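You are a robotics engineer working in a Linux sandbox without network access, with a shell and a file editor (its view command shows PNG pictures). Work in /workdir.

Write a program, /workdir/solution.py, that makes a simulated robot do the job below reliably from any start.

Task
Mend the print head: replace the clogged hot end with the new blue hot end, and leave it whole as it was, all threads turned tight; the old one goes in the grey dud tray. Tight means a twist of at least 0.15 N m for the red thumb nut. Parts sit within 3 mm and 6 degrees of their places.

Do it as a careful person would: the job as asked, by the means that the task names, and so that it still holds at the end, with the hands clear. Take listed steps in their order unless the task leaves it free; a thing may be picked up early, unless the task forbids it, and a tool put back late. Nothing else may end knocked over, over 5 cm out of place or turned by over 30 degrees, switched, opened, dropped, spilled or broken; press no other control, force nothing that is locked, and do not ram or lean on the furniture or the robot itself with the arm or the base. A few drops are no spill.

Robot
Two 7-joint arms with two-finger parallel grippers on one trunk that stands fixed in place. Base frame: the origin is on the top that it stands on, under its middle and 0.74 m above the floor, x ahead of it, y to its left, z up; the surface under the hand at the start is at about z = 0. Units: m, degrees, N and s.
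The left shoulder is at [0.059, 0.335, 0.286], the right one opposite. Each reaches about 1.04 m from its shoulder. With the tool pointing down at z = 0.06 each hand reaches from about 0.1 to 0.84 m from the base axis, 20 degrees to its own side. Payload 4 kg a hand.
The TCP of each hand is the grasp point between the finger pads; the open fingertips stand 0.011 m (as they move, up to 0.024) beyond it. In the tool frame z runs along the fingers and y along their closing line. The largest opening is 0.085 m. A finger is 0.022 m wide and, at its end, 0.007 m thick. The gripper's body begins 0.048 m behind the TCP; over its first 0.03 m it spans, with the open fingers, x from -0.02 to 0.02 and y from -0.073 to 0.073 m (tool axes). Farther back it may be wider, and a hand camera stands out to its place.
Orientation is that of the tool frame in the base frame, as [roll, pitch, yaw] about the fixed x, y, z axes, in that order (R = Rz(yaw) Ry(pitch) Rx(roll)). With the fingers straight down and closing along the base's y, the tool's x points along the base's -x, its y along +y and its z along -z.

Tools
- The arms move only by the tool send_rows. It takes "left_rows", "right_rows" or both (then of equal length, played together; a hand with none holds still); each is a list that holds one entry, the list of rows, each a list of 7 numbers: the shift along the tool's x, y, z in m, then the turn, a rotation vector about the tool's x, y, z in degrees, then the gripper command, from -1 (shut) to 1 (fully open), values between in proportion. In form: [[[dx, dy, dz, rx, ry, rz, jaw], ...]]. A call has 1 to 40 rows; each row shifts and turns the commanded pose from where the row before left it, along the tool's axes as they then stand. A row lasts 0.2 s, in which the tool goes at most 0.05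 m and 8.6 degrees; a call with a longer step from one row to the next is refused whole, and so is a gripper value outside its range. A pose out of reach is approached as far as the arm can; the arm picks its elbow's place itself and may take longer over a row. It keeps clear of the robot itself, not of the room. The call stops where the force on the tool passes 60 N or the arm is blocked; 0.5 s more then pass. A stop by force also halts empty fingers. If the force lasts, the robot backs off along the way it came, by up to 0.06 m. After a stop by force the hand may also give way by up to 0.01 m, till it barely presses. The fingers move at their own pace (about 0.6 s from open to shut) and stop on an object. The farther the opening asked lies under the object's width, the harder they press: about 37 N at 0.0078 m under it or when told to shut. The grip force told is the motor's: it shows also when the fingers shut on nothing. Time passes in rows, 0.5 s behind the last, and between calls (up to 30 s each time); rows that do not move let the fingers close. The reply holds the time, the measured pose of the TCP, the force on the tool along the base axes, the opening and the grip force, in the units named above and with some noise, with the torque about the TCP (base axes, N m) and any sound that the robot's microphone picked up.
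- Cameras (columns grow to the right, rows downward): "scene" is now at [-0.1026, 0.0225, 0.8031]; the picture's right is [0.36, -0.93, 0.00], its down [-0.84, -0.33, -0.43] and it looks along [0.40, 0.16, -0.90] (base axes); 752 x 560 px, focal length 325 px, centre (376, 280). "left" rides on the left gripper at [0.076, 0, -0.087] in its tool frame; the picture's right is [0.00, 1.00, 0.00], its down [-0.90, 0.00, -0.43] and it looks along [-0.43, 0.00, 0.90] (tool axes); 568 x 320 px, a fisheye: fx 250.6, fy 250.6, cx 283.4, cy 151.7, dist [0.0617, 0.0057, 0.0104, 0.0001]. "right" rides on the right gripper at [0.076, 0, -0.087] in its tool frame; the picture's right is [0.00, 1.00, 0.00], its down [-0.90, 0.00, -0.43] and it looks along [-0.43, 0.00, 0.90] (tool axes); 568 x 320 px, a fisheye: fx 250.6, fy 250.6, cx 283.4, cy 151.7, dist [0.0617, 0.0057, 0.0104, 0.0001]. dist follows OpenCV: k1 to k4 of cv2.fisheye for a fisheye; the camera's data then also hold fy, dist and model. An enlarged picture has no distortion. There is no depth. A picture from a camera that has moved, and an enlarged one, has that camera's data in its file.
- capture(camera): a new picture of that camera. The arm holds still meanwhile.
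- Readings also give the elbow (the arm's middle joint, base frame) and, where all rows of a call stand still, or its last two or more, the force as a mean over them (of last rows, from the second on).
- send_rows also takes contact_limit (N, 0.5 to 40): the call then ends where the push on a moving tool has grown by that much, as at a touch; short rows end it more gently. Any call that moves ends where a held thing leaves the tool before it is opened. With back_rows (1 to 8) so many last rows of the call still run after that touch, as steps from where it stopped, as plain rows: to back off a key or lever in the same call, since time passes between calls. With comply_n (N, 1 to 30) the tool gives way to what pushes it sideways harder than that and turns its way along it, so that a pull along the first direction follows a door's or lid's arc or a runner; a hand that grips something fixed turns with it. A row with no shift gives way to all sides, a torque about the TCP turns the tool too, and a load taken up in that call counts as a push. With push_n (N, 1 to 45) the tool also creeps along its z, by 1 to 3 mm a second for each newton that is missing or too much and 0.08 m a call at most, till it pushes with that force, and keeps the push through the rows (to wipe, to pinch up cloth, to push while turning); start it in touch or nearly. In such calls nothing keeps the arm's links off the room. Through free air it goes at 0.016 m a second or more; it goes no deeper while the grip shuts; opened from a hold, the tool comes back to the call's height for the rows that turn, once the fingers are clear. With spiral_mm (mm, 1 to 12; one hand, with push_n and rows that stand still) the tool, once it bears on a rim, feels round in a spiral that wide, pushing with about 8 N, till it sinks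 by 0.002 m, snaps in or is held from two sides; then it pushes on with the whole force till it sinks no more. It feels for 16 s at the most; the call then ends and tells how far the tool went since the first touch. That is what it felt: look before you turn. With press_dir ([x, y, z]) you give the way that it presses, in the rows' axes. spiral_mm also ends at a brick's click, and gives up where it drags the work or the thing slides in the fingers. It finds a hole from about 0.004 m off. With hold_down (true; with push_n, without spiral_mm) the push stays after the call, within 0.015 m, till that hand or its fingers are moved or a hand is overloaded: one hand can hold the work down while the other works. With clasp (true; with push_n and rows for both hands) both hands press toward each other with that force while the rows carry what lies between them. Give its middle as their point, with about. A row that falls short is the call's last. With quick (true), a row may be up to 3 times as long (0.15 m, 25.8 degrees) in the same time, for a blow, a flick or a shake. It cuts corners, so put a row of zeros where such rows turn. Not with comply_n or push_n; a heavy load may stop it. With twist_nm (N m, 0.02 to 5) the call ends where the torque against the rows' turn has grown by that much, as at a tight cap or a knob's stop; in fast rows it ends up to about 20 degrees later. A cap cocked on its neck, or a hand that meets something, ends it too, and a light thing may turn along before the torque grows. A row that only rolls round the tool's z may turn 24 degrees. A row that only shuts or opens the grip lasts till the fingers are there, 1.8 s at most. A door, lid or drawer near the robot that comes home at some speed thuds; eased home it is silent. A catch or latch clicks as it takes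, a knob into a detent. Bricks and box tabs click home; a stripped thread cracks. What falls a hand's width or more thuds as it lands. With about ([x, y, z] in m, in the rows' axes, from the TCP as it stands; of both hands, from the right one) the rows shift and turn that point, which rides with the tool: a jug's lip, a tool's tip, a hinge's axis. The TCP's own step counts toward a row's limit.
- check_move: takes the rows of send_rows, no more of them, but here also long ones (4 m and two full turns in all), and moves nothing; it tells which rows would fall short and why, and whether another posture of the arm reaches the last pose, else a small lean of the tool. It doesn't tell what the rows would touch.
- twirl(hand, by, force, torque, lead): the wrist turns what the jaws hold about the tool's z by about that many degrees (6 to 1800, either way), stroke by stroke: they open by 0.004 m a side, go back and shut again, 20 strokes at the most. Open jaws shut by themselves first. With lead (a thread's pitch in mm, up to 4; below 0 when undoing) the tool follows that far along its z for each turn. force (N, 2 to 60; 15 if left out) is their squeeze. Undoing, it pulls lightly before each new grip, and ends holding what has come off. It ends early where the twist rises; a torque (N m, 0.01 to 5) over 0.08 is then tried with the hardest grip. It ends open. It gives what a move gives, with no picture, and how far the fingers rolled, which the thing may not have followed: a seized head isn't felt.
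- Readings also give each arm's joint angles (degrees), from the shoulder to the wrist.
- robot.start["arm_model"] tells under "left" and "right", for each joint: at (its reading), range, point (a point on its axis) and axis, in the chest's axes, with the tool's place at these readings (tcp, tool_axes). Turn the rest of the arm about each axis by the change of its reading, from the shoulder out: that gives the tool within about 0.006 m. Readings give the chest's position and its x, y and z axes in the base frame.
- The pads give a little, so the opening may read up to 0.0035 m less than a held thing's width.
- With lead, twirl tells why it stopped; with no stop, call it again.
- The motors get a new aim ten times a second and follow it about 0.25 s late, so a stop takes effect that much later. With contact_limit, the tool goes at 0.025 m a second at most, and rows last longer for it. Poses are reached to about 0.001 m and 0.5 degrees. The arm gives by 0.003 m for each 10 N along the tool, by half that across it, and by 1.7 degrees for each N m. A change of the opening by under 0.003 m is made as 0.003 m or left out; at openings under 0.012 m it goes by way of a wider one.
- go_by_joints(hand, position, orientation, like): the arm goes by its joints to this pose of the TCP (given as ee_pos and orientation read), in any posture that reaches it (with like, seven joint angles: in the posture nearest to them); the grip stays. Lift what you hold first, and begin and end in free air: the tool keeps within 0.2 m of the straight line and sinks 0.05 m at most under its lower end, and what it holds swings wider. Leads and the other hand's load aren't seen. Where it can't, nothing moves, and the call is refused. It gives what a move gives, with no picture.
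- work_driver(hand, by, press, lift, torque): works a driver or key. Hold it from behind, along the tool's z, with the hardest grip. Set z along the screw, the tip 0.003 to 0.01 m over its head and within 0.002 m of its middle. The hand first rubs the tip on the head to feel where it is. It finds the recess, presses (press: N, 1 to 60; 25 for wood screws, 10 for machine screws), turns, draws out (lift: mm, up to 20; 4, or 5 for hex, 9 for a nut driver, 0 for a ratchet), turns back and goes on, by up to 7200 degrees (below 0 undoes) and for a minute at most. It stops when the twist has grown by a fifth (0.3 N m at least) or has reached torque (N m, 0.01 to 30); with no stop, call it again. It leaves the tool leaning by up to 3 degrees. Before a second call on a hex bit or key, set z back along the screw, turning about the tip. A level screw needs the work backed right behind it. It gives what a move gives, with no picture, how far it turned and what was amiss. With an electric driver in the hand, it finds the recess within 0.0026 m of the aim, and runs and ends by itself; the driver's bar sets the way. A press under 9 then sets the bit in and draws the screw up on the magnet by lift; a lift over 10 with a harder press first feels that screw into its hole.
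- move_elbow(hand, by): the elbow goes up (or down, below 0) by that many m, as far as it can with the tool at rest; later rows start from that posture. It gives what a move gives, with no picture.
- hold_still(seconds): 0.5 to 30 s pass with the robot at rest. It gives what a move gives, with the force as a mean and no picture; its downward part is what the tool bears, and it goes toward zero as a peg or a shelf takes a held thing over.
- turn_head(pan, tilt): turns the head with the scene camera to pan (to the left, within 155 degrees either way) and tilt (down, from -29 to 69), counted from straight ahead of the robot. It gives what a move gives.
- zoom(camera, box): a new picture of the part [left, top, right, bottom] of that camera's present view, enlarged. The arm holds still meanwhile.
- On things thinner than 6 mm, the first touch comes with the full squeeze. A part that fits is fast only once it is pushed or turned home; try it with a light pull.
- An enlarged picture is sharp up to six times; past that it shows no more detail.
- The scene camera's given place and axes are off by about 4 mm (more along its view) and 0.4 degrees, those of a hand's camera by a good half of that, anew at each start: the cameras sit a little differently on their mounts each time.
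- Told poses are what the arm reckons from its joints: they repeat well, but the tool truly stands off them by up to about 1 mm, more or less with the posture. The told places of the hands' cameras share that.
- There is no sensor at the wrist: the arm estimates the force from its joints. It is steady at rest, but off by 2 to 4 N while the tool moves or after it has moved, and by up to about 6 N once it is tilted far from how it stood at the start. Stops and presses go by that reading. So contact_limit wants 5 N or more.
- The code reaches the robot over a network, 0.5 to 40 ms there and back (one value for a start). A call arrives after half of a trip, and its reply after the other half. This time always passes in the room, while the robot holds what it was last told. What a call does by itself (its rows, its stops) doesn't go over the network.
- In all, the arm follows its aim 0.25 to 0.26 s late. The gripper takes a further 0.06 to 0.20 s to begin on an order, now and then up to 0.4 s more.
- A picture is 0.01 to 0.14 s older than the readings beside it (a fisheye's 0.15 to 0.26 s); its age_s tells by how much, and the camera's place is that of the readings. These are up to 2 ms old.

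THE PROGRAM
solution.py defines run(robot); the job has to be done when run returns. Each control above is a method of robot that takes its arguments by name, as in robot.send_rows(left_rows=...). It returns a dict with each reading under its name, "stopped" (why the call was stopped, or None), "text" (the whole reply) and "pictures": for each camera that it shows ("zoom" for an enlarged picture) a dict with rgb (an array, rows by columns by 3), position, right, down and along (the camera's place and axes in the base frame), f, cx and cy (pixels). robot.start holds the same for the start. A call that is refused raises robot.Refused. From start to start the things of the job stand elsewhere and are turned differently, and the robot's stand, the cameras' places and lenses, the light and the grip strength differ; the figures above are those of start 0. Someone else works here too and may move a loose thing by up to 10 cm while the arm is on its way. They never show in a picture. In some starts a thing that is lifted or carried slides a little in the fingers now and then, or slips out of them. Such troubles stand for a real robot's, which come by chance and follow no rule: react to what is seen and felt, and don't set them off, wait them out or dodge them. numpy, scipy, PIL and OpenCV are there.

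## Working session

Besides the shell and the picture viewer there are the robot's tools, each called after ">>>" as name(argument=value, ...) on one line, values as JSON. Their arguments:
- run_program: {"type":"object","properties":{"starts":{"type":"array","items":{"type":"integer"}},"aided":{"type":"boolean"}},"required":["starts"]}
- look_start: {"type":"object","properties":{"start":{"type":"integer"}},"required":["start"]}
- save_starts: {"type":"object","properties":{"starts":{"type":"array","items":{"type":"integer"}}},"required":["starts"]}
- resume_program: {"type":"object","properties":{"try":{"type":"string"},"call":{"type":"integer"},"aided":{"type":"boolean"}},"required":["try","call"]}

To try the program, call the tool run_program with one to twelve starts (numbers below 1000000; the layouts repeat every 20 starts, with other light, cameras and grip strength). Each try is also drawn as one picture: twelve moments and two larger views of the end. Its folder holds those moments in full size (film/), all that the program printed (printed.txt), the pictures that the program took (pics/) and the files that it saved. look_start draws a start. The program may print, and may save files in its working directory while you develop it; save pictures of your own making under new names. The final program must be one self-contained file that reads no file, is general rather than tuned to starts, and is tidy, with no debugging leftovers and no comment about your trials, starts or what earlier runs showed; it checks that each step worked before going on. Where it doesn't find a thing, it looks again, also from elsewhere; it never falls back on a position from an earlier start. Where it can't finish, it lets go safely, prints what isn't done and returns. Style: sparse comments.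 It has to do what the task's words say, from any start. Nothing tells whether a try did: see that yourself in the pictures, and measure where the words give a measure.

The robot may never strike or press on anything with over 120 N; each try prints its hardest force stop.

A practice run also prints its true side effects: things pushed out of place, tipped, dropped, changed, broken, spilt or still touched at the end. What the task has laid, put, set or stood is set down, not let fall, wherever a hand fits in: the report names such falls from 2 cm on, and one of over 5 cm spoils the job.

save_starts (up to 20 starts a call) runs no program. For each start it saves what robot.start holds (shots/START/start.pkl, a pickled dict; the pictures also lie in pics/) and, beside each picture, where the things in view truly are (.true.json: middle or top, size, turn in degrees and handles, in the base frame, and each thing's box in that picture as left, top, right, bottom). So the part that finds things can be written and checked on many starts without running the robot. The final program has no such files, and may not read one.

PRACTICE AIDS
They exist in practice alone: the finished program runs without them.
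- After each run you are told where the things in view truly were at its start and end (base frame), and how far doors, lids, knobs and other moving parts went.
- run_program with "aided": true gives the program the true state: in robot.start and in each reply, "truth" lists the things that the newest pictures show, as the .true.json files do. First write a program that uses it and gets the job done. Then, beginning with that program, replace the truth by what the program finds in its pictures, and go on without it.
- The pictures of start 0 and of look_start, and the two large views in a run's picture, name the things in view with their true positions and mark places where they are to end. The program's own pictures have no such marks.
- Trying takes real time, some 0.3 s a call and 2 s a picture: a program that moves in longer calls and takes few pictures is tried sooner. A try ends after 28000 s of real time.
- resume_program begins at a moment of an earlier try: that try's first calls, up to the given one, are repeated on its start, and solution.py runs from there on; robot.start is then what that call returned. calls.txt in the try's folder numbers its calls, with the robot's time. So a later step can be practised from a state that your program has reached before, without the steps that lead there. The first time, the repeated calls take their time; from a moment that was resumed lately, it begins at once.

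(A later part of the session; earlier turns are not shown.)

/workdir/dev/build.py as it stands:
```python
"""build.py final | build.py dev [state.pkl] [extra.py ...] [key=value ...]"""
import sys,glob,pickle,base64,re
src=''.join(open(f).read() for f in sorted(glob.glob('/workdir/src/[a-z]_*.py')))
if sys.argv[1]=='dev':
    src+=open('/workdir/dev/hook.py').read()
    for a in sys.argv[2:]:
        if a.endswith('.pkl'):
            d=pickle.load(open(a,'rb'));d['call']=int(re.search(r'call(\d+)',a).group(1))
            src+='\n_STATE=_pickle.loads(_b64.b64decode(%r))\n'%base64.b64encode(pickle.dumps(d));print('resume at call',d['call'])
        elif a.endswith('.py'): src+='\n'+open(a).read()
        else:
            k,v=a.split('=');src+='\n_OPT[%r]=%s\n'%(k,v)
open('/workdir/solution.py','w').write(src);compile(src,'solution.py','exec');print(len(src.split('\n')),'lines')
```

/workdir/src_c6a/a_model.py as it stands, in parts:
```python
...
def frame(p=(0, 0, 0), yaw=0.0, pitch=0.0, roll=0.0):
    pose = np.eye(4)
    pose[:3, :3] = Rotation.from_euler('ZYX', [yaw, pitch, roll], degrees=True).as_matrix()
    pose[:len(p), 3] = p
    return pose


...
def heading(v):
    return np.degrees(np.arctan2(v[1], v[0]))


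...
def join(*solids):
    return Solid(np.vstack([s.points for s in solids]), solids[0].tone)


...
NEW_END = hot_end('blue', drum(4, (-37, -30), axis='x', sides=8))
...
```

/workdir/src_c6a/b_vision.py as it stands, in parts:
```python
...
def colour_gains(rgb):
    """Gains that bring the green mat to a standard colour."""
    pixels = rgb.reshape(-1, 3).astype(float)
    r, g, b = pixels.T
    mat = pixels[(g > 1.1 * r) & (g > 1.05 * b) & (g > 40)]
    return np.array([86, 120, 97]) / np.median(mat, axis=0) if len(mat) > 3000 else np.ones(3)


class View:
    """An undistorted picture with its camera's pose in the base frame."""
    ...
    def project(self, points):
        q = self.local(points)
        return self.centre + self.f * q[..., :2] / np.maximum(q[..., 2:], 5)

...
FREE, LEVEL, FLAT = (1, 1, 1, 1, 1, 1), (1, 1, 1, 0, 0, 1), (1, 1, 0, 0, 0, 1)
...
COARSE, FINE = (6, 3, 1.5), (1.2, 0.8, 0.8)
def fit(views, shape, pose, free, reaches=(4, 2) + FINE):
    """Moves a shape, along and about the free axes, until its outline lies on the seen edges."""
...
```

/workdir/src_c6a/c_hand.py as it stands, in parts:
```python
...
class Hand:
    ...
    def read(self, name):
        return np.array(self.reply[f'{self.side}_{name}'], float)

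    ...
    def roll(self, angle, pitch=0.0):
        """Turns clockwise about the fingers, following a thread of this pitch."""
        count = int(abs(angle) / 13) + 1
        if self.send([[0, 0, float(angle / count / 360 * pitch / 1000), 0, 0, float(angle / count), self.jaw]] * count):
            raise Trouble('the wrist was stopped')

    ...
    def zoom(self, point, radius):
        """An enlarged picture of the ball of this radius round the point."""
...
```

```bash
cd /workdir; python dev/build.py final; grep -n "hot end" runs/030_start1127/log.txt | cut -c1-220 | tail -22; echo; grep -n "\[(" runs/030_start1127/track.txt | cut -c1-200
```

```text
1326 lines
44: 220   438   =locate clogged hot end 329.5 -18.1 42.1 ypr -0.1 0.0 0.0 err [-2.   1.   1.1] Tyaw 0.0 Ttilt 0 
46: 224   442  pick clogged hot end grip[309.5 -18.   63.9  -0.1   0.    0. ] o38 c-1.9
50: 247   474   =locate clogged hot end 385.9 153.8 26.1 ypr -90.2 0.0 0.0 err [-0.1  2.3  1.1] Tyaw -90.0 Ttilt 0 cpu 4
54: 257   490   =locate new hot end 504.3 -185.9 11.4 ypr 95.5 0.0 0.0 err [ 0.8 -0.4  0.4] Tyaw 18.0 Ttilt 90 cpu 4
55: 257   490  set_aside new hot end
56: 258   490   pick new hot end grip[ 503.6 -190.    27.3    5.5  -15.     0. ] o82 c23.7
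60: 283   539   =locate new hot end 435.0 -254.2 22.1 ypr -177.4 0.0 0.0 err [1.5 1.  1.1] Tyaw 93.0 Ttilt 90 
65: 293   556  pick new hot end grip[ 455.  -253.3   43.9 -177.4    0.     0. ] o38 c-2.4
67: 302   567  insert new hot end 329.8 -18.4 42.1 ypr 0.4 0.0 0.0 None
72: 323   594   =locate new hot end 329.7 -17.8 42.1 ypr 1.6 0.0 0.0 err [-0.8  1.1  1.1] Tyaw -89.0 Ttilt 90 
125: 557  1044   =locate clogged hot end 386.1 154.0 26.1 ypr -89.8 0.0 0.0 err [0.1 2.5 1.1] Tyaw -90.0 Ttilt 0 cpu 4

1:248 send_rows rz-0 dz-28.3 jaw85 [421.9, 98.6, 138.0] w85.1 [0.3, -0.1, -1.6] -0.03 [([504, -190, 11], -72.0, 90), ([346, -20, 44], -90.0, 0)]
16:267 send_rows rz0 dz0.0 jaw0 [503.3, -189.9, 27.3] w66.6 [0.4, 0.7, 0.4] 0.04 [([504, -190, 11], -71.0, 90), ([346, -20, 44], -90.0, 0)]
17:269 send_rows rz-0 dz-42.0 jaw0 [502.5, -190.4, 70.8] w66.6 [-0.1, -0.2, -1.2] -0.06 [([504, -191, 54], -72.0, 90), ([346, -20, 44], -90.0, 0)]
18:270 send_rows rz256 dz-0.7 jaw0 [442.6, -244.9, 71.4] w66.6 [0.5, 1.4, -0.2] -0.05 [([443, -248, 55], -70.0, 104), ([346, -20, 44], -90.0, 0)]
19:271 send_rows rz14 dz0.0 jaw0 [440.3, -247.6, 71.3] w66.6 [0.6, 0.6, -0.6] -0.02 [([440, -251, 55], -84.0, 105), ([346, -20, 44], -90.0, 0)]
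20:272 send_rows rz0 dz37.6 jaw0 [438.5, -249.1, 39.5] w66.6 [-1.0, -0.2, 2.0] 0.16 [([438, -252, 23], -85.0, 105), ([346, -20, 44], -90.0, 0)]
22:274 send_rows rz0 dz0.0 jaw82 [438.7, -249.2, 39.5] w82.6 [-0.9, 0.6, 0.9] 0.13 [([438, -255, 21], 3.0, 90), ([346, -20, 44], -90.0, 0)]
45:302 send_rows rz0 dz0.0 jaw0 [455.0, -253.1, 43.8] w22.1 [0.5, 0.4, 1.3] -0.03 [([438, -254, 21], -61.0, 90), ([346, -20, 44], -90.0, 0)]
46:303 hold_still rz0 dz0.0 jaw42 [455.0, -253.2, 43.8] w22.1 [0.4, 0.5, 1.2] -0.03 [([438, -254, 21], -62.0, 90), ([346, -20, 44], -90.0, 0)]
47:305 send_rows rz-0 dz-32.1 jaw0 [455.2, -253.6, 76.5] w22.1 [0.3, -0.3, -2.5] -0.11 [([438, -255, 53], -83.0, 91), ([346, -20, 44], -90.0, 0)]
48:306 send_rows rz-178 dz-33.3 jaw0 [310.5, -17.8, 109.1] w22.1 [-0.1, 0.3, -0.4] -0.03 [([327, -18, 86], 112.0, 90), ([346, -20, 44], -90.0, 0)]
50:309 send_rows rz0 dz-0.5 jaw0 [309.7, -18.9, 110.1] w22.1 [0.7, 0.5, -0.3] -0.07 [([326, -20, 87], 110.0, 90), ([346, -20, 44], -90.0, 0)]
51:310 send_rows rz0 dz0.4 jaw0 [310.2, -18.8, 109.1] w22.1 [0.1, 0.9, 0.9] 0.02 [([327, -20, 86], 57.0, 90), ([346, -20, 44], -90.0, 0)]
52:311 send_rows rz-0 dz-0.6 jaw0 [310.0, -19.1, 109.8] w22.1 [-0.1, 1.0, 0.7] 0.07 [([326, -20, 87], 72.0, 90), ([346, -20, 44], -90.0, 0)]
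53:312 send_rows rz-0 dz35.0 jaw0 [309.9, -18.9, 74.8] w22.1 [-0.5, 0.3, 1.4] -0.08 [([326, -19, 52], 136.0, 90), ([346, -20, 44], -90.0, 0)]
54:313 send_rows rz-0 dz15.0 jaw0 [310.0, -17.8, 63.8] w22.1 [-1.2, 1.0, 1.5] 0.02 [([326, -19, 41], 114.0, 90), ([346, -20, 44], -90.0, 0)]
55:314 send_rows rz0 dz4.0 jaw0 [310.0, -18.6, 63.6] w22.1 [-0.7, 0.2, 1.7] -0.03 [([326, -19, 41], 118.0, 90), ([346, -20, 44], -90.0, 0)]
56:315 send_rows rz0 dz0.0 jaw38 [310.0, -18.5, 63.5] w38.1 [-0.8, 0.6, 1.3] -0.02 [([326, -19, 41], -179.0, 90), ([346, -20, 44], -90.0, 0)]
87:354 send_rows rz-0 dz19.1 jaw0 [329.6, -18.5, 84.2] w30.1 [-0.5, 0.9, 0.7] 0.2 [([326, -19, 41], -44.0, 90), ([346, -20, 44], -90.0, 0)]
88:355 send_rows rz-0 dz4.1 jaw0 [329.7, -18.5, 84.2] w30.1 [-0.9, 1.0, 0.8] 0.14 [([326, -19, 41], -48.0, 90), ([346, -20, 44], -90.0, 0)]
89:356 send_rows rz0 dz0.0 jaw46 [329.7, -18.6, 84.1] w45.4 [-0.8, 1.2, 0.8] 0.15 [([326, -19, 41], -47.0, 90), ([346, -20, 44], -90.0, 0)]
121:395 send_rows rz-0 dz11.2 jaw0 [330.5, 22.2, 95.3] w23.7 [-0.9, -0.8, -1.0] 0.01 [([326, -19, 41], -86.0, 90), ([346, -20, 44], -90.0, 0)]
122:396 send_rows rz0 dz5.7 jaw0 [330.3, 21.8, 93.0] w23.7 [-0.6, -0.1, 1.8] 0.06 [([326, -19, 41], 85.0, 90), ([346, -19, 44], -90.0, 0)]
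123:397 send_rows rz0 dz3.4 jaw0 [330.1, 21.8, 93.0] w23.7 [-0.4, 0.6, 1.0] 0.07 [([326, -19, 41], 84.0, 90), ([346, -19, 44], -90.0, 0)]
124:398 send_rows rz150 dz0.3 jaw0 [329.9, 21.5, 92.6] w23.7 [-1.9, -1.7, 1.6] -0.1 [([326, -19, 41], -92.0, 90), ([346, -19, 44], -90.0, 0)]
125:399 send_rows rz0 dz0.0 jaw39 [330.7, 22.6, 93.0] w39.7 [-0.9, 0.5, -0.3] -0.04 [([326, -19, 41], 87.0, 90), ([346, -19, 44], -90.0, 0)]
134:408 send_rows rz0 dz0.0 jaw20 [329.7, 21.2, 94.2] w22.7 [-1.2, -0.7, 0.9] 0.1 [([326, -19, 41], -83.0, 90), ([346, -19, 44], -90.0, 0)]
135:409 send_rows rz300 dz0.7 jaw20 [330.1, 21.8, 93.7] w22.1 [-0.7, -0.8, 0.3] -0.17 [([326, -19, 41], -80.0, 90), ([346, -19, 44], -90.0, 0)]
136:410 send_rows rz0 dz0.0 jaw32 [330.0, 22.0, 94.5] w31.7 [-0.9, -0.1, 0.8] -0.21 [([326, -19, 41], -71.0, 90), ([346, -19, 44], -90.0, 0)]
141:415 send_rows rz0 dz0.0 jaw20 [329.9, 21.1, 93.2] w24.0 [-1.5, -0.6, 0.8] 0.04 [([326, -19, 41], -86.0, 90), ([346, -19, 44], -90.0, 0)]
142:416 send_rows rz300 dz0.7 jaw20 [330.4, 21.6, 92.7] w24.0 [-0.9, 0.4, 0.6] 0.08 [([327, -19, 41], 85.0, 90), ([346, -20, 44], -90.0, 0)]
143:417 send_rows rz0 dz0.0 jaw32 [330.4, 21.6, 92.7] w32.0 [-0.8, 0.9, 0.6] 0.06 [([327, -19, 41], 84.0, 90), ([346, -20, 44], -90.0, 0)]
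147:421 send_rows rz0 dz0.0 jaw20 [330.5, 21.0, 93.5] w23.0 [-0.6, 0.8, 0.3] -0.07 [([327, -19, 41], -74.0, 90), ([346, -20, 44], -90.0, 0)]
148:422 send_rows rz300 dz0.7 jaw20 [331.0, 21.7, 93.0] w22.1 [-1.1, 0.7, 1.0] -0.02 [([327, -19, 41], 3.0, 90), ([346, -20, 44], -90.0, 0)]
152:426 send_rows rz0 dz0.0 jaw20 [329.6, 21.8, 93.5] w23.7 [-2.8, -0.7, 0.1] 0.04 [([327, -19, 41], -87.0, 90), ([346, -20, 44], -90.0, 0)]
153:427 send_rows rz300 dz0.7 jaw20 [329.1, 21.1, 93.0] w23.7 [-1.8, -2.8, -0.1] 0.1 [([326, -19, 41], -86.0, 90), ([346, -19, 44], -90.0, 0)]
154:428 send_rows rz0 dz0.0 jaw32 [330.0, 22.1, 92.9] w32.0 [-0.3, -0.1, 0.0] 0.12 [([326, -19, 41], 87.0, 90), ([346, -19, 44], -90.0, 0)]
159:433 send_rows rz0 dz0.0 jaw20 [330.7, 21.1, 93.9] w23.7 [-0.7, -2.6, 1.1] -0.06 [([326, -19, 41], -88.0, 90), ([346, -19, 44], -90.0, 0)]
160:434 send_rows rz300 dz0.7 jaw20 [329.0, 21.0, 93.5] w22.1 [-3.2, -4.0, 1.7] 0.08 [([326, -19, 41], -90.0, 89), ([346, -19, 44], -90.0, 0)]
161:435 send_rows rz0 dz0.0 jaw32 [328.9, 20.9, 93.5] w31.7 [-0.9, 0.6, -0.7] 0.07 [([326, -19, 41], -86.0, 90), ([346, -19, 44], -90.0, 0)]
163:437 send_rows rz0 dz0.0 jaw20 [330.7, 21.0, 93.8] w23.7 [-0.8, -1.2, 1.0] 0.42 [([326, -19, 41], -79.0, 90), ([346, -19, 44], -90.0, 0)]
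164:438 send_rows rz300 dz0.7 jaw20 [331.0, 21.9, 93.3] w23.7 [-0.9, -0.8, 0.3] 0.09 [([327, -19, 41], 81.0, 90), ([346, -19, 44], -90.0, 0)]
170:444 twirl rz0 dz0.0 jaw42 [329.6, 21.2, 93.8] w34.6 [-1.0, 0.9, 0.1] -0.01 [([327, -20, 41], 87.0, 90), ([346, -20, 44], -89.0, 0)]
172:446 twirl rz0 dz0.0 jaw42 [330.3, 21.8, 94.1] w34.6 [-0.9, -0.1, -0.3] -0.07 [([327, -20, 41], 87.0, 90), ([346, -20, 44], -90.0, 0)]
211:492 send_rows rz-0 dz10.8 jaw0 [330.4, -59.6, 93.7] w24.0 [0.2, 0.5, 0.8] 0.16 [([327, -20, 41], -84.0, 90), ([346, -20, 44], -90.0, 0)]
213:494 send_rows rz150 dz0.3 jaw0 [330.4, -58.3, 93.6] w24.0 [-0.1, 0.2, -0.6] -0.07 [([327, -19, 41], -64.0, 90), ([346, -20, 44], -90.0, 0)]
214:495 send_rows rz0 dz0.0 jaw39 [330.4, -58.4, 93.5] w38.7 [-0.6, 0.2, 0.1] -0.09 [([327, -19, 41], -66.0, 90), ([346, -20, 44], -90.0, 0)]
219:500 send_rows rz0 dz0.0 jaw20 [331.4, -59.2, 93.1] w23.0 [-0.7, -2.4, 1.2] -0.04 [([327, -19, 41], -82.0, 90), ([346, -20, 44], -90.0, 0)]
220:501 send_rows rz300 dz0.7 jaw20 [331.5, -58.8, 92.7] w22.1 [-1.4, -0.2, -0.8] -0.02 [([327, -20, 41], -90.0, 90), ([346, -20, 44], -90.0, 0)]
221:502 send_rows rz0 dz0.0 jaw32 [331.6, -58.5, 93.7] w31.7 [-1.7, 0.6, -0.4] -0.06 [([327, -20, 41], 82.0, 90), ([346, -20, 44], -90.0, 0)]
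226:507 send_rows rz0 dz0.0 jaw20 [330.7, -59.2, 92.4] w24.0 [0.0, 0.7, 0.4] 0.02 [([327, -19, 41], -85.0, 90), ([346, -20, 44], -90.0, 0)]
227:508 send_rows rz300 dz0.7 jaw20 [330.6, -59.3, 92.4] w24.0 [-0.7, 1.2, -0.8] 0.09 [([327, -20, 41], -105.0, 90), ([346, -20, 44], -90.0, 0)]
228:509 send_rows rz0 dz0.0 jaw32 [331.1, -59.0, 92.7] w32.0 [-0.2, -0.5, -0.4] 0.07 [([327, -20, 41], 87.0, 90), ([346, -20, 44], -90.0, 0)]
233:514 send_rows rz0 dz0.0 jaw20 [330.8, -59.5, 94.2] w22.4 [-2.0, -1.4, 0.9] 0.13 [([327, -19, 41], -86.0, 90), ([346, -20, 44], -90.0, 0)]
234:515 send_rows rz300 dz0.7 jaw20 [331.3, -58.7, 93.7] w22.1 [-1.7, -0.9, 0.8] 0.1 [([327, -19, 41], 86.0, 90), ([346, -20, 44], -90.0, 0)]
238:519 send_rows rz0 dz0.0 jaw20 [330.9, -58.9, 93.5] w23.7 [-0.5, 1.0, 0.1] 0.04 [([327, -19, 41], -86.0, 90), ([346, -20, 44], -90.0, 0)]
239:520 send_rows rz300 dz0.7 jaw20 [331.2, -59.3, 93.4] w23.7 [-1.3, 0.3, 0.2] 0.18 [([327, -20, 41], -141.0, 90), ([346, -20, 44], -90.0, 0)]
240:521 send_rows rz0 dz0.0 jaw32 [331.4, -58.9, 93.6] w32.0 [-1.7, 1.0, 0.4] 0.1 [([327, -20, 41], 87.0, 90), ([346, -20, 44], -90.0, 0)]
242:523 send_rows rz0 dz0.0 jaw20 [330.5, -59.2, 93.8] w23.7 [-1.1, 0.8, 0.6] 0.08 [([327, -19, 41], -169.0, 90), ([346, -20, 44], -90.0, 0)]
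243:524 send_rows rz300 dz0.7 jaw20 [330.9, -59.2, 93.3] w23.7 [-1.7, 0.2, 0.5] -0.01 [([327, -19, 41], -83.0, 90), ([346, -20, 44], -90.0, 0)]
244:525 send_rows rz0 dz0.0 jaw32 [330.9, -59.1, 93.3] w32.0 [-1.2, 0.6, 0.5] 0.01 [([327, -19, 41], -82.0, 90), ([346, -20, 44], -90.0, 0)]
246:527 send_rows rz0 dz0.0 jaw20 [330.8, -59.0, 94.0] w22.4 [0.3, 1.2, 0.9] 0.03 [([327, -19, 41], -78.0, 90), ([346, -20, 44], -90.0, 0)]
247:528 send_rows rz300 dz0.7 jaw20 [330.6, -58.5, 93.4] w22.4 [-2.8, -0.2, -0.5] 0.1 [([327, -19, 41], -87.0, 90), ([346, -20, 44], -90.0, 0)]
248:529 send_rows rz0 dz0.0 jaw32 [331.0, -58.7, 93.4] w31.7 [-0.7, -0.3, -0.4] 0.1 [([327, -19, 41], 87.0, 90), ([346, -20, 44], -90.0, 0)]
252:533 twirl rz0 dz0.0 jaw42 [329.9, -58.6, 93.8] w35.2 [-0.1, 0.9, 0.9] 0.0 [([327, -19, 41], -85.0, 90), ([346, -20, 44], -90.0, 0)]
256:537 twirl rz0 dz0.0 jaw42 [331.1, -59.0, 93.7] w34.6 [0.2, 0.9, -0.7] -0.07 [([327, -19, 41], 87.0, 90), ([346, -20, 44], -89.0, 0)]
```

```bash
cd /workdir; for s in 1211 1233 1019; do echo $s; grep "\[(" runs/030_start$s/track.txt | cut -c1-200; done; grep -n -B12 -A12 "not between" runs/030_start1233/log.txt | cut -c1-200 | head -60
```

```text
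1211
253 send_rows rz-0 dz-28.3 jaw85 [373.5, 96.2, 138.5] w85.1 [-1.8, 2.5, -1.1] -0.12 [([391, -229, 21], 124.0, 0), ([296, -20, 44], -90.0, 0)]
282 send_rows rz-0 dz-32.1 jaw0 [404.5, -220.7, 75.9] w22.0 [-0.3, 0.8, -0.5] -0.07 [([391, -230, 54], 124.0, 1), ([296, -20, 44], -90.0, 0)]
283 send_rows rz-147 dz-33.2 jaw0 [260.2, -20.0, 109.6] w22.0 [0.8, 1.8, -2.1] 0.04 [([276, -20, 87], -89.0, 0), ([296, -20, 44], -90.0, 0)]
286 send_rows rz0 dz0.4 jaw0 [261.3, -20.3, 109.2] w22.0 [-1.9, 0.6, -2.2] 0.07 [([277, -20, 87], -90.0, 0), ([296, -20, 44], -90.0, 0)]
287 send_rows rz-0 dz35.1 jaw0 [261.9, -19.8, 73.8] w22.0 [0.4, 1.2, -3.1] -0.03 [([277, -20, 52], -90.0, 0), ([296, -20, 44], -90.0, 0)]
288 send_rows rz-0 dz-0.3 jaw0 [260.2, -20.2, 74.5] w22.0 [-0.6, 0.4, -1.9] -0.01 [([276, -20, 52], -89.0, 0), ([296, -20, 44], -90.0, 0)]
289 send_rows rz0 dz0.4 jaw0 [261.5, -20.2, 74.3] w22.0 [-1.7, 1.4, -0.4] -0.1 [([277, -20, 52], -90.0, 0), ([296, -20, 44], -90.0, 0)]
291 send_rows rz-0 dz15.0 jaw0 [261.2, -19.9, 63.5] w22.0 [-0.3, 1.9, 0.3] 0.09 [([277, -20, 41], -89.0, 0), ([296, -20, 44], -90.0, 0)]
292 send_rows rz0 dz4.4 jaw0 [260.9, -19.6, 63.5] w22.0 [0.7, 1.0, 0.2] 0.0 [([276, -20, 41], -89.0, 0), ([296, -20, 44], -90.0, 0)]
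366 send_rows rz-0 dz10.1 jaw0 [280.3, 19.9, 92.2] w22.4 [-2.3, 0.6, -0.2] 0.18 [([277, -19, 41], -90.0, 0), ([296, -20, 44], -90.0, 0)]
368 send_rows rz150 dz0.3 jaw0 [280.3, 20.3, 91.9] w22.4 [-0.5, -0.3, -0.5] -0.04 [([276, -19, 41], -90.0, 0), ([296, -20, 44], -90.0, 0)]
385 send_rows rz300 dz0.7 jaw20 [280.6, 20.6, 93.4] w23.6 [-0.2, 3.0, -1.2] 0.01 [([277, -19, 41], -90.0, 0), ([296, -20, 44], -90.0, 0)]
391 send_rows rz0 dz0.0 jaw20 [280.3, 20.4, 92.8] w23.6 [0.9, -0.5, -0.7] -0.09 [([276, -19, 41], -90.0, 0), ([296, -20, 44], -90.0, 0)]
406 send_rows rz300 dz0.7 jaw20 [280.5, 20.3, 93.1] w22.0 [-2.3, 0.0, -2.3] -0.13 [([277, -19, 41], -90.0, 0), ([296, -20, 44], -90.0, 0)]
410 twirl rz0 dz0.0 jaw42 [280.5, 20.2, 93.1] w35.3 [-1.1, 1.2, -3.3] 0.06 [([277, -20, 41], -90.0, 0), ([296, -20, 44], -90.0, 0)]
454 send_rows rz0 dz10.6 jaw0 [280.1, -59.9, 93.0] w23.6 [-1.3, 0.4, 0.5] 0.02 [([277, -19, 41], -90.0, 0), ([296, -20, 44], -90.0, 0)]
456 send_rows rz150 dz0.3 jaw0 [279.7, -59.9, 92.8] w22.4 [-3.7, -1.1, 0.4] 0.11 [([277, -19, 41], -90.0, 0), ([296, -20, 44], -91.0, 0)]
474 send_rows rz300 dz0.7 jaw20 [280.4, -59.7, 93.2] w22.0 [-1.8, 1.6, 0.8] -0.09 [([277, -19, 41], -90.0, 0), ([296, -20, 44], -90.0, 0)]
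481 send_rows rz300 dz0.7 jaw20 [279.5, -59.8, 93.4] w23.6 [-0.3, 1.2, -2.1] 0.02 [([277, -19, 41], -90.0, 0), ([296, -20, 44], -91.0, 0)]
488 send_rows rz300 dz0.7 jaw20 [279.7, -59.4, 93.8] w22.0 [-2.7, -3.5, -1.5] -0.02 [([277, -19, 41], -90.0, 1), ([296, -20, 44], -90.0, 0)]
489 send_rows rz0 dz0.0 jaw32 [279.7, -58.7, 93.8] w31.5 [-0.2, 1.3, -0.5] -0.05 [([277, -19, 41], -90.0, 0), ([296, -20, 44], -90.0, 0)]
495 send_rows rz300 dz0.7 jaw20 [279.9, -59.7, 93.6] w23.6 [-0.2, -0.2, -0.9] -0.06 [([277, -19, 41], -90.0, 0), ([296, -20, 44], -91.0, 0)]
499 send_rows rz300 dz0.7 jaw20 [279.3, -60.1, 93.2] w22.0 [-1.9, -3.8, 0.2] -0.07 [([277, -19, 41], -90.0, 0), ([296, -20, 44], -90.0, 0)]
506 twirl rz0 dz0.0 jaw42 [279.9, -59.1, 93.5] w34.6 [-0.8, 0.8, -0.5] -0.13 [([277, -19, 41], -91.0, 0), ([296, -20, 44], -90.0, 0)]
1233
247 send_rows rz-0 dz-28.2 jaw85 [424.0, 147.9, 138.3] w85.1 [-0.2, 1.9, -1.1] 0.09 [([458, -158, 21], -97.0, 0), ([346, 30, 44], -90.0, 0)]
272 send_rows rz-0 dz-32.0 jaw0 [442.1, -155.0, 75.9] w22.1 [-0.5, 0.8, -0.3] 0.05 [([458, -157, 53], -97.0, 0), ([346, 30, 44], -90.0, 0)]
273 send_rows rz-8 dz-33.8 jaw0 [311.1, 29.7, 109.9] w22.1 [-0.5, -0.7, 0.7] 0.13 [([327, 30, 87], -89.0, 0), ([346, 30, 44], -90.0, 0)]
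276 send_rows rz0 dz-0.1 jaw0 [311.0, 30.3, 109.2] w22.1 [-1.8, 0.6, 0.1] 0.12 [([327, 30, 87], -90.0, 0), ([346, 30, 44], -90.0, 0)]
277 send_rows rz-0 dz-0.5 jaw0 [311.1, 30.4, 110.5] w22.1 [-0.9, -0.9, -0.2] 0.03 [([327, 30, 88], -89.0, 0), ([346, 30, 44], -90.0, 0)]
278 send_rows rz0 dz0.8 jaw0 [310.4, 30.0, 109.4] w22.1 [1.0, -1.3, 0.0] 0.06 [([326, 30, 87], -90.0, 0), ([346, 30, 44], -90.0, 0)]
279 send_rows rz-0 dz34.6 jaw0 [311.0, 30.3, 75.1] w22.1 [-0.8, -0.6, -1.1] 0.12 [([327, 30, 53], -89.0, 0), ([346, 30, 44], -90.0, 0)]
280 send_rows rz0 dz15.3 jaw0 [311.3, 30.6, 63.7] w22.1 [-0.2, 1.9, 0.3] 0.13 [([327, 31, 41], -90.0, 0), ([346, 30, 44], -90.0, 0)]
281 send_rows rz-0 dz3.9 jaw0 [311.4, 30.7, 63.7] w22.1 [0.6, 2.3, -0.7] 0.06 [([327, 31, 41], -89.0, 0), ([346, 30, 44], -90.0, 0)]
361 send_rows rz-0 dz11.4 jaw0 [331.1, 71.2, 95.6] w22.3 [-0.7, -0.4, 1.0] 0.04 [([327, 31, 41], -90.0, 0), ([346, 30, 44], -90.0, 0)]
362 send_rows rz0 dz5.9 jaw0 [331.1, 71.1, 92.9] w22.3 [-1.4, 0.0, 0.6] 0.11 [([327, 31, 41], -90.0, 0), ([347, 30, 44], -90.0, 0)]
366 send_rows rz0 dz0.0 jaw32 [332.5, 70.6, 93.4] w32.4 [3.3, -1.0, 1.8] 0.15 [([327, 31, 41], -90.0, 0), ([346, 30, 44], -90.0, 0)]
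370 send_rows rz-262 dz0.0 jaw32 [331.3, 70.9, 93.9] w32.0 [1.6, 1.8, 0.8] 0.19 [([327, 30, 41], -89.0, 0), ([346, 30, 44], -90.0, 0)]
441 send_rows rz0 dz10.7 jaw0 [330.8, 70.5, 95.7] w22.3 [-1.8, 1.1, 1.1] 0.22 [([327, 30, 41], -90.0, 0), ([346, 30, 44], -90.0, 0)]
442 send_rows rz-0 dz5.4 jaw0 [330.1, 70.0, 93.7] w22.3 [-2.9, -0.5, 3.9] 0.23 [([328, 31, 41], -90.0, 0), ([347, 30, 44], -90.0, 0)]
443 send_rows rz-0 dz-7.6 jaw0 [330.0, 70.5, 98.0] w22.3 [-0.6, -0.3, -1.3] 0.15 [([327, 31, 41], -90.0, 0), ([346, 30, 44], -90.0, 0)]
447 send_rows rz-0 dz11.0 jaw0 [330.1, 70.3, 93.7] w22.3 [-0.9, 0.0, 1.9] 0.24 [([328, 31, 41], -90.0, 0), ([347, 30, 44], -90.0, 0)]
454 send_rows rz0 dz0.0 jaw20 [330.8, 70.4, 93.9] w22.1 [-0.8, 0.6, -0.8] 0.02 [([327, 31, 41], -90.0, 0), ([346, 30, 44], -90.0, 0)]
463 send_rows rz300 dz0.7 jaw20 [330.6, 70.4, 94.0] w22.1 [0.3, -0.4, -1.0] 0.16 [([327, 31, 42], -90.0, 0), ([346, 30, 44], -90.0, 0)]
464 send_rows rz0 dz0.0 jaw32 [330.7, 70.4, 93.7] w31.5 [0.4, 1.2, -0.5] 0.17 [([327, 31, 41], -90.0, 0), ([346, 30, 44], -90.0, 0)]
474 send_rows rz300 dz0.7 jaw20 [329.8, 70.1, 92.8] w22.1 [-1.1, -5.1, 0.5] 0.17 [([327, 32, 41], -90.0, 0), ([346, 30, 44], -90.0, 0)]
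475 send_rows rz0 dz0.0 jaw32 [330.8, 70.6, 93.1] w31.5 [0.3, -0.3, 0.2] 0.21 [([327, 31, 41], -90.0, 0), ([346, 30, 44], -90.0, 0)]
478 send_rows rz300 dz0.7 jaw20 [330.8, 70.8, 92.9] w23.7 [-1.5, 0.6, 0.1] 0.05 [([327, 31, 41], -90.0, 0), ([347, 30, 44], -90.0, 0)]
483 twirl rz0 dz0.0 jaw42 [330.2, 69.9, 93.8] w34.5 [0.6, 0.0, 0.7] 0.11 [([327, 31, 41], -90.0, 0), ([346, 30, 44], -90.0, 0)]
527 send_rows rz-0 dz11.6 jaw0 [330.7, -8.9, 93.0] w22.3 [-0.3, 0.4, 1.7] 0.17 [([327, 30, 41], -90.0, 0), ([346, 30, 44], -90.0, 0)]
529 send_rows rz150 dz0.3 jaw0 [330.2, -10.6, 92.8] w22.3 [-0.5, -3.2, -0.7] 0.05 [([327, 31, 41], -90.0, 0), ([346, 31, 44], -90.0, 0)]
530 send_rows rz0 dz0.0 jaw39 [330.2, -10.7, 92.7] w39.1 [-0.2, 1.1, -1.3] 0.08 [([327, 31, 41], -90.0, 0), ([346, 30, 44], -90.0, 0)]
536 send_rows rz300 dz0.7 jaw20 [330.7, -9.4, 93.1] w23.9 [-0.7, 0.0, 1.1] 0.05 [([327, 31, 41], -90.0, 0), ([347, 30, 44], -90.0, 0)]
537 send_rows rz0 dz0.0 jaw32 [330.9, -9.0, 94.0] w32.0 [-0.9, 1.4, 0.9] 0.07 [([327, 31, 41], -90.0, 0), ([346, 30, 44], -90.0, 0)]
549 send_rows rz300 dz0.7 jaw20 [329.8, -10.3, 93.7] w22.1 [-2.6, -1.4, 0.4] 0.18 [([328, 31, 41], -90.0, 0), ([347, 30, 44], -90.0, 0)]
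555 send_rows rz0 dz0.0 jaw20 [330.3, -10.1, 93.1] w23.7 [-0.4, -2.1, -0.8] 0.12 [([327, 31, 41], -90.0, 0), ([346, 30, 44], -90.0, 0)]
556 send_rows rz300 dz0.7 jaw20 [330.3, -9.3, 92.5] w23.7 [-0.4, 0.1, -1.1] 0.09 [([327, 31, 41], -90.0, 0), ([346, 30, 44], -91.0, 0)]
560 send_rows rz300 dz0.7 jaw20 [330.2, -9.5, 92.8] w23.7 [-0.4, -1.3, -0.6] 0.13 [([327, 31, 41], -90.0, 0), ([346, 30, 44], -90.0, 0)]
565 twirl rz0 dz0.0 jaw42 [329.8, -9.1, 93.5] w34.5 [-0.7, -1.0, -0.5] 0.14 [([327, 32, 41], -90.0, 0), ([346, 30, 44], -90.0, 0)]
1019
237 send_rows rz0 dz-28.4 jaw85 [426.0, 46.7, 136.8] w85.2 [0.7, -1.0, 0.4] -0.07 [([442, -223, 21], -134.0, 0), ([346, -70, 44], -90.0, 0)]
265 send_rows rz0 dz0.0 jaw0 [431.1, -210.8, 43.7] w22.1 [-0.6, 0.0, -0.4] -0.07 [([443, -223, 21], -135.0, 0), ([346, -70, 44], -90.0, 0)]
268 send_rows rz-0 dz-32.0 jaw0 [431.0, -211.1, 75.9] w22.1 [0.2, -0.5, -0.3] -0.15 [([443, -224, 54], -135.0, 0), ([346, -70, 44], -90.0, 0)]
269 send_rows rz-46 dz-35.3 jaw0 [309.8, -70.2, 110.9] w22.1 [-0.8, -0.3, -1.1] -0.13 [([327, -71, 88], -89.0, 0), ([346, -70, 44], -90.0, 0)]
270 hold_still rz0 dz0.0 jaw42 [310.2, -70.4, 111.2] w22.1 [-0.5, -0.4, -1.3] -0.13 [([327, -71, 89], -89.0, 0), ([346, -70, 44], -90.0, 0)]
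272 send_rows rz0 dz0.1 jaw0 [310.9, -69.1, 110.9] w22.1 [0.0, -0.6, -1.1] 0.04 [([328, -70, 88], -90.0, 0), ([346, -70, 44], -90.0, 0)]
273 send_rows rz-0 dz-0.2 jaw0 [310.1, -70.1, 110.9] w22.1 [-0.3, -0.7, -1.6] -0.12 [([327, -70, 88], -89.0, 1), ([346, -70, 44], -90.0, 0)]
274 send_rows rz-0 dz-0.2 jaw0 [311.3, -69.9, 111.5] w22.1 [0.0, -1.1, -1.6] -0.09 [([328, -70, 89], -89.0, 0), ([346, -70, 44], -90.0, 0)]
275 send_rows rz0 dz36.8 jaw0 [309.8, -70.3, 74.4] w22.1 [-0.2, -1.6, -1.3] 0.13 [([327, -71, 52], -89.0, 0), ([346, -70, 44], -90.0, 0)]
276 send_rows rz-0 dz-0.3 jaw0 [310.7, -69.5, 74.2] w22.1 [-0.7, -2.1, -1.6] 0.09 [([328, -70, 52], -90.0, 1), ([346, -70, 44], -90.0, 0)]
277 send_rows rz-0 dz-0.5 jaw0 [311.0, -69.7, 75.4] w22.1 [-0.1, -2.1, -1.6] 0.0 [([328, -70, 53], -89.0, 0), ([346, -70, 44], -90.0, 0)]
278 send_rows rz0 dz0.7 jaw0 [310.0, -69.1, 74.0] w22.1 [-1.1, -1.1, -1.5] 0.01 [([327, -70, 51], -89.0, 0), ([346, -70, 44], -90.0, 0)]
279 send_rows rz0 dz14.3 jaw0 [310.6, -70.3, 63.7] w22.1 [-1.2, -0.7, -0.1] 0.13 [([327, -71, 41], -89.0, 0), ([346, -70, 44], -90.0, 0)]
326 send_rows rz-0 dz19.5 jaw0 [330.6, -69.9, 83.2] w30.0 [-0.9, -0.8, 0.0] -0.05 [([327, -71, 41], -89.0, 0), ([346, -70, 44], -89.0, 0)]
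370 send_rows rz0 dz3.8 jaw0 [330.9, -29.6, 93.2] w22.1 [-1.4, 0.5, -0.6] 0.11 [([327, -71, 41], -89.0, 0), ([346, -70, 44], -90.0, 0)]
371 send_rows rz150 dz0.3 jaw0 [330.9, -29.4, 93.0] w22.1 [-0.4, -1.0, -0.1] 0.09 [([327, -70, 41], -90.0, 0), ([346, -70, 44], -90.0, 0)]
391 send_rows rz0 dz0.0 jaw20 [331.5, -29.7, 93.5] w23.5 [-1.8, -2.2, -0.1] -0.11 [([327, -70, 41], -90.0, 0), ([346, -69, 44], -90.0, 0)]
392 send_rows rz300 dz0.7 jaw20 [332.6, -28.9, 92.9] w23.5 [2.8, -1.2, -0.6] -0.06 [([327, -70, 41], -90.0, 0), ([346, -70, 44], -90.0, 0)]
405 send_rows rz0 dz0.0 jaw20 [330.8, -28.8, 93.5] w22.3 [-1.7, -1.9, 0.9] 0.02 [([327, -70, 41], -90.0, 0), ([346, -69, 44], -90.0, 0)]
414 twirl rz0 dz0.0 jaw42 [331.0, -29.2, 92.6] w34.1 [-0.7, -0.3, -0.5] 0.0 [([327, -71, 41], -90.0, 0), ([346, -70, 44], -90.0, 0)]
416 twirl rz0 dz0.0 jaw42 [331.1, -28.6, 93.4] w34.1 [-0.8, -0.7, -0.6] -0.02 [([327, -71, 41], -89.0, 0), ([346, -70, 44], -90.0, 0)]
420 send_rows rz-0 dz23.1 jaw12 [331.9, -28.7, 97.9] w12.0 [-0.7, 0.1, 1.2] 0.08 [([327, -71, 41], -90.0, 0), ([346, -70, 44], -90.0, 0)]
454 send_rows rz-0 dz11.1 jaw0 [331.0, -109.3, 92.1] w22.3 [-1.2, -0.3, 0.2] 0.24 [([327, -70, 41], -90.0, 0), ([346, -70, 44], -90.0, 0)]
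456 send_rows rz150 dz0.3 jaw0 [331.5, -109.5, 91.9] w22.3 [0.2, -4.7, -0.4] 0.14 [([327, -70, 41], -90.0, 0), ([347, -69, 44], -90.0, 0)]
461 send_rows rz0 dz0.0 jaw20 [331.6, -109.6, 93.5] w24.0 [-1.3, -0.5, -0.6] 0.0 [([327, -71, 41], -90.0, 0), ([346, -70, 44], -90.0, 0)]
462 send_rows rz300 dz0.7 jaw20 [332.1, -109.2, 92.9] w24.0 [-0.8, -2.0, -0.4] 0.06 [([327, -70, 41], -90.0, 0), ([347, -69, 44], -90.0, 0)]
466 send_rows rz0 dz0.0 jaw20 [331.8, -109.6, 92.6] w22.3 [-0.4, -0.5, -1.2] 0.13 [([327, -70, 41], -90.0, 0), ([346, -70, 44], -90.0, 0)]
467 send_rows rz300 dz0.7 jaw20 [332.1, -109.5, 92.1] w22.1 [-0.4, -0.6, -0.1] 0.07 [([327, -71, 41], -90.0, 0), ([346, -70, 44], -90.0, 0)]
474 send_rows rz300 dz0.7 jaw20 [331.8, -109.2, 92.9] w23.5 [-1.7, -2.6, -0.9] 0.04 [([327, -70, 41], -90.0, 0), ([346, -69, 44], -90.0, 0)]
475 send_rows rz0 dz0.0 jaw32 [331.7, -109.1, 94.0] w31.9 [-1.4, -1.3, -1.0] -0.05 [([327, -70, 41], -90.0, 0), ([346, -70, 44], -90.0, 0)]
479 send_rows rz300 dz0.7 jaw20 [331.2, -109.7, 92.5] w22.1 [-3.3, -2.2, -0.3] 0.0 [([327, -70, 41], -90.0, 0), ([347, -69, 44], -90.0, 0)]
483 send_rows rz0 dz0.0 jaw20 [331.5, -109.3, 92.8] w23.5 [-1.8, -2.8, 0.8] 0.05 [([327, -70, 41], -90.0, 0), ([346, -70, 44], -90.0, 0)]
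484 send_rows rz300 dz0.7 jaw20 [331.8, -109.0, 93.0] w23.5 [-1.6, -2.1, -0.5] -0.12 [([327, -70, 41], -90.0, 0), ([346, -69, 44], -90.0, 0)]
488 send_rows rz0 dz0.0 jaw20 [331.5, -109.7, 92.1] w24.0 [-1.0, -0.1, -1.0] 0.06 [([327, -70, 41], -90.0, 0), ([346, -70, 44], -90.0, 0)]
489 send_rows rz300 dz0.7 jaw20 [331.8, -109.5, 93.4] w23.5 [2.4, -0.4, -1.8] -0.1 [([327, -71, 42], -90.0, 1), ([346, -70, 45], -90.0, 1)]
490 send_rows rz0 dz0.0 jaw32 [331.8, -109.5, 93.4] w31.7 [0.3, -0.3, -1.5] -0.07 [([327, -71, 41], -90.0, 0), ([346, -70, 44], -90.0, 0)]
495 twirl rz0 dz0.0 jaw42 [330.8, -109.8, 92.7] w35.3 [0.0, -0.7, 0.3] -0.12 [([327, -71, 41], -89.0, 0), ([346, -70, 44], -90.0, 0)]
80- 336   577    =inspect [304.3 130.6  23.1] ['1:0.85', 'z23.2 p1 r9'] 
81- 336   577   =locate left nut 304.4 130.7 23.1 ypr -120.2 0.0 0.0 err [0.4 0.7 0.6] Tyaw 40.0 Ttilt 0 
82- 339   582   post [330.62  70.79  65.11] c1.00
83- 339   582   =find_posts rel 0.7 0.8 0.0 ypr 0.4 0.0 0.0 
84- 339   582  pick left nut grip[ 304.4  130.7   41.8 -120.     0.     0. ] o39 c-2.5
85- 347   592   =pick w 22.3 j[ 72.  47.  17.  91. -17.  45.  11.] 
86- 347   592  insert left nut 330.6 70.8 75.1 ypr 0.3 0.0 0.0 -124.60
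87- 349   593    =look_at_held 0.69 inhand 0.6 -0.0 -18.6 ypr -0.2 -0.3 -0.3 err [-0.3 -0.5  0.5] Tyaw 39.0 Ttilt 0 c1.00 
88- 353   597    =look_at_held 0.06 inhand 0.6 0.0 -18.6 ypr -0.2 -0.3 -0.3 err [-0.4  0.1  1. ] Tyaw 35.0 Ttilt 1 c0.61 
89- 363   607   =insert dz -0.80 
90- 366   612  tighten left nut
91- 366   612   spin left nut 1800.00
92: 378   634    !! spin the left nut is not between the fingers
93: 378   634   !! tighten the left nut is not between the fingers
94- 385   641    =inspect [330.6  70.8  74.8] ['1:0.00', 'z3.8 p-48 r81'] NONE T [([0.293, 0.154, 0.02], -172.0, 54), ([0.33, -0.07, 0.019], 125.0, 0)] 
95- 389   644    =survey tray 387.3 206.3 1.1 ypr 0.0 0.0 0.0 clutter [[293.0, 153.0]] 
96- 395   652    =inspect [295.  151.1  26.1] ['164:0.84', 'z22.9 p55 r6'] 
97- 395   652   =locate left nut 292.3 156.7 22.9 ypr 118.2 54.7 6.2 err [ 0.3 -0.   0.9] Tyaw -82.0 Ttilt 54 
98- 395   652  set_aside left nut
99- 396   652   pick left nut grip[291.  160.1  41.8 -69.4 -15.    0. ] o39 c-0.0
100- 404   663    =pick w 22.3 j[75. 55.  9. 71.  3. 66. 40.] 
101- 410   678    =lower [ 0.2  1.1 -0.7] at [ 408.9 -140.1   40.   -69.4   30.     0. ] j[-11.  46. -24. 114. -24.  32. 124.] 
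102- 413   683  >> joints [0.4801, -0.2001, 0.3998] [180.0, 0.1, 89.9] [14.5, 17.6, -3.9, 68.4, 1.3, 94.1, 71.8] 
103- 419   690    =inspect [ 405.3 -128.9   23.3] ['1:0.86', 'z23.2 p-1 r-4'] 
104- 419   690   =locate left nut 405.7 -129.8 23.1 ypr 125.5 0.0 0.0 err [-0.3  0.2  0.6] Tyaw -91.0 Ttilt 0 
105- 422   696   post [331.03  71.03  65.11] c1.00
```

```bash
cd /workdir
cat > dev/p.py <<'EOF'
import sys,glob,json,re
exec(''.join(open(f).read() for f in sorted(glob.glob('/workdir/src/[a-z]_*.py'))))
from PIL import Image
np.set_printoptions(precision=1,suppress=True)
def nums(run): return [int(f.split('/')[-1][:3]) for f in sorted(glob.glob('/workdir/runs/%s/pics/*zoom.png'%run))]
def pic(run,n):
    f=glob.glob('/workdir/runs/%s/pics/%03d_zoom.png'%(run,n))[0]; d=json.load(open(f[:-3]+'json')); d['rgb']=np.array(Image.open(f).convert('RGB')); return d
def V(run,n,point): return View(pic(run,n),np.eye(4),colour_gains(pic(run,nums(run)[0])['rgb']),np.array(point,float))
def ortho(v,c,z,half,k=12):
    g=np.arange(-half,half,1/k); xx,yy=np.meshgrid(g,g,indexing='ij'); P=np.dstack([c[0]+xx,c[1]+yy,xx*0+z])
    return cv2.remap(v.raw,v.project(P).astype(np.float32),None,cv2.INTER_CUBIC)[...,::-1].copy()
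EOF
python - <<'EOF'
exec(open('/workdir/dev/p.py').read())
r='028_start1127'; ims=[]
for n,z in ((364,34.3),(367,34.3),(605,48.3),(609,48.3),(408,48.3),(411,48.3)):
    v=V(r,n,(330,-20,41)); im=ortho(v,(331.3-8,-19.5),z,33,8)
    for k in range(-30,31,5):
        cv2.line(im,(int((33+k)*8),0),(int((33+k)*8),12),(0,255,255)); cv2.line(im,(0,int((41+k)*8)),(12,int((41+k)*8)),(0,255,255))
    ims.append(im)
cv2.imwrite('/workdir/v/a.png',np.vstack([np.hstack(ims[0::2]),np.hstack(ims[1::2])]))
for ns in ((408,411),(512,516),(605,609)):
    vs=[V(r,n,(330,-20,41)) for n in ns]
    p=fit(vs,NEW_END.shape[:1],frame((331,-20,37.5)),LEVEL,(3,2)+FINE); print(ns,p[:3,3],heading(p[:3,0]))
EOF
```

```text
(408, 411) [331.3 -19.3  37.2] 0.686188628119232
(512, 516) [331.5 -18.6  38.3] 0.9924816266874982
(605, 609) [331.2 -19.5  36.7] -0.11057582649989728
```

View /workdir/v/a.png

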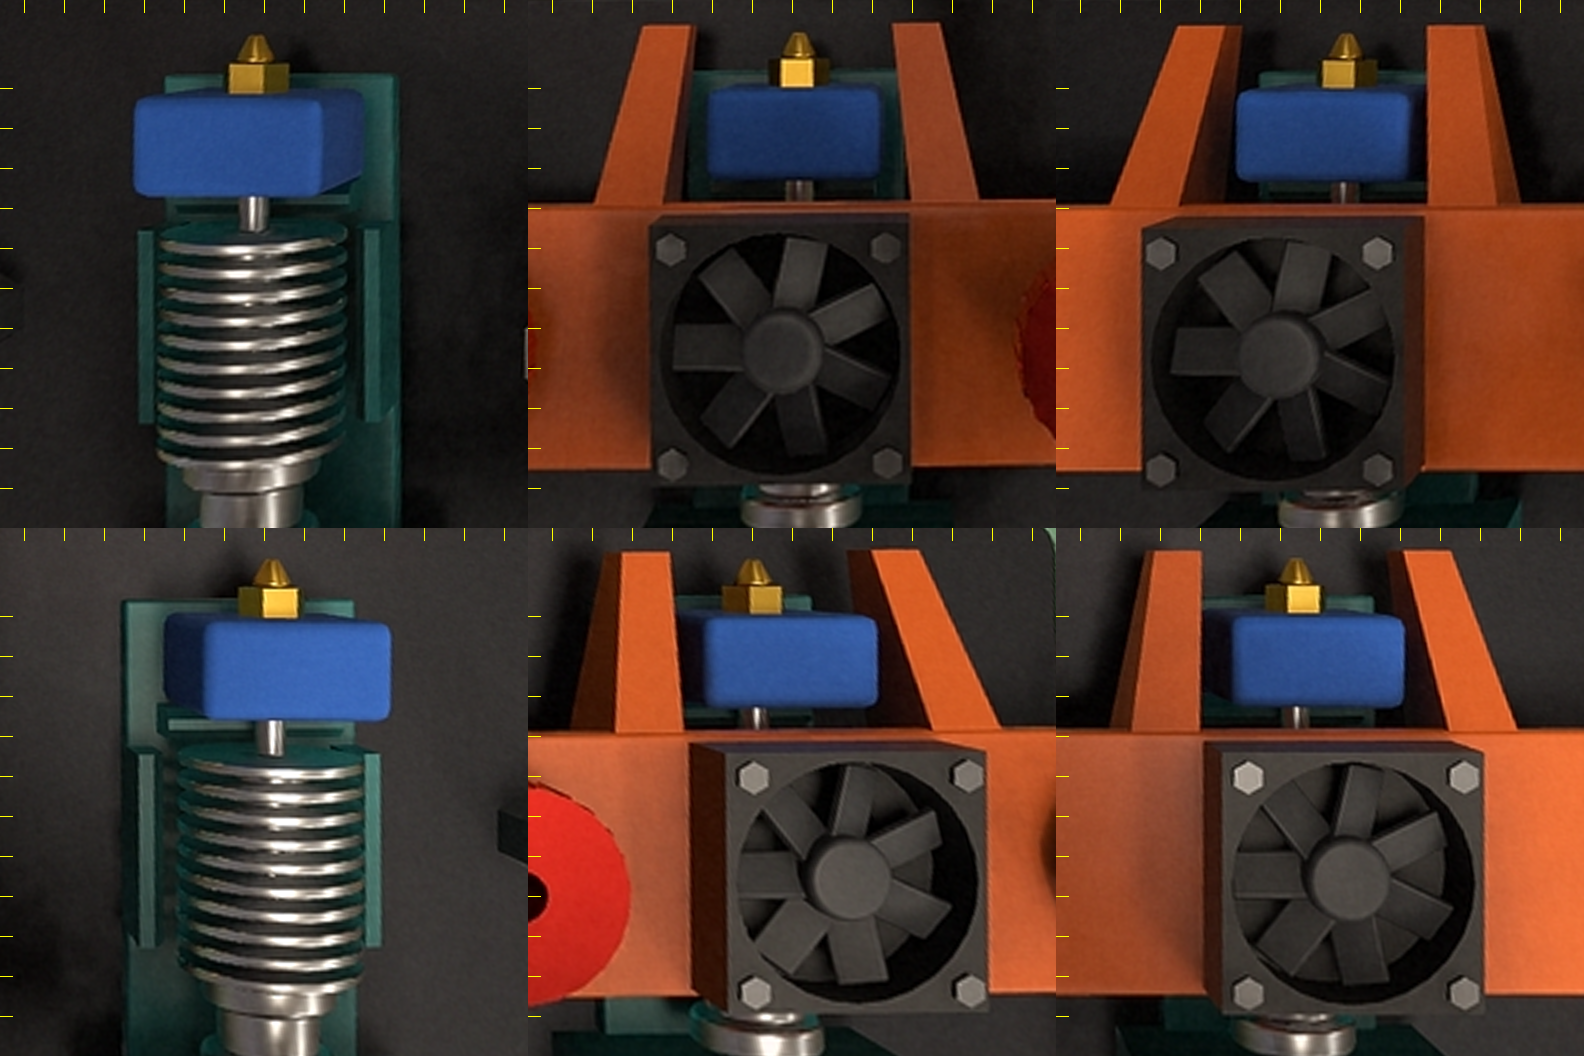

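```bash
cd /workdir; python - <<'EOF'
exec(open('/workdir/dev/p.py').read())
import os
out=[]
for r in sorted(os.path.basename(d) for d in glob.glob('/workdir/runs/02[78]_*')):
    best=[]
    for n in nums(r):
        im=pic(r,n)['rgb'].astype(int); m=((im[...,2]-im[...,1])>0.22*(im[...,2]+12))&(im[...,2]>im[...,0])
        best.append((m.mean(),n))
    n=max(best)[1]; im=pic(r,n)['rgb']; m=((im[...,2].astype(int)-im[...,1])>0.22*(im[...,2]+12.))&(im[...,2]>im[...,0])
    m=cv2.morphologyEx(m.astype(np.uint8),cv2.MORPH_OPEN,np.ones((9,9))); v,u=np.nonzero(m); cu,cv_=int(np.median(u)),int(np.median(v))
    c=cv2.getRectSubPix(im,(200,200),(cu,cv_-20))[...,::-1]; c=cv2.resize(np.clip(c*1.5,0,255).astype(np.uint8),(400,400),interpolation=cv2.INTER_CUBIC)
    cv2.putText(c,'%s:%d'%(r[-4:],n),(4,16),0,0.55,(0,255,255),1); out.append(c)
print(im.shape)
cv2.imwrite('/workdir/v/a.png',np.vstack([np.hstack(out[i:i+4]) for i in range(0,16,4)]))
EOF
```

```text
(568, 568, 3)
```

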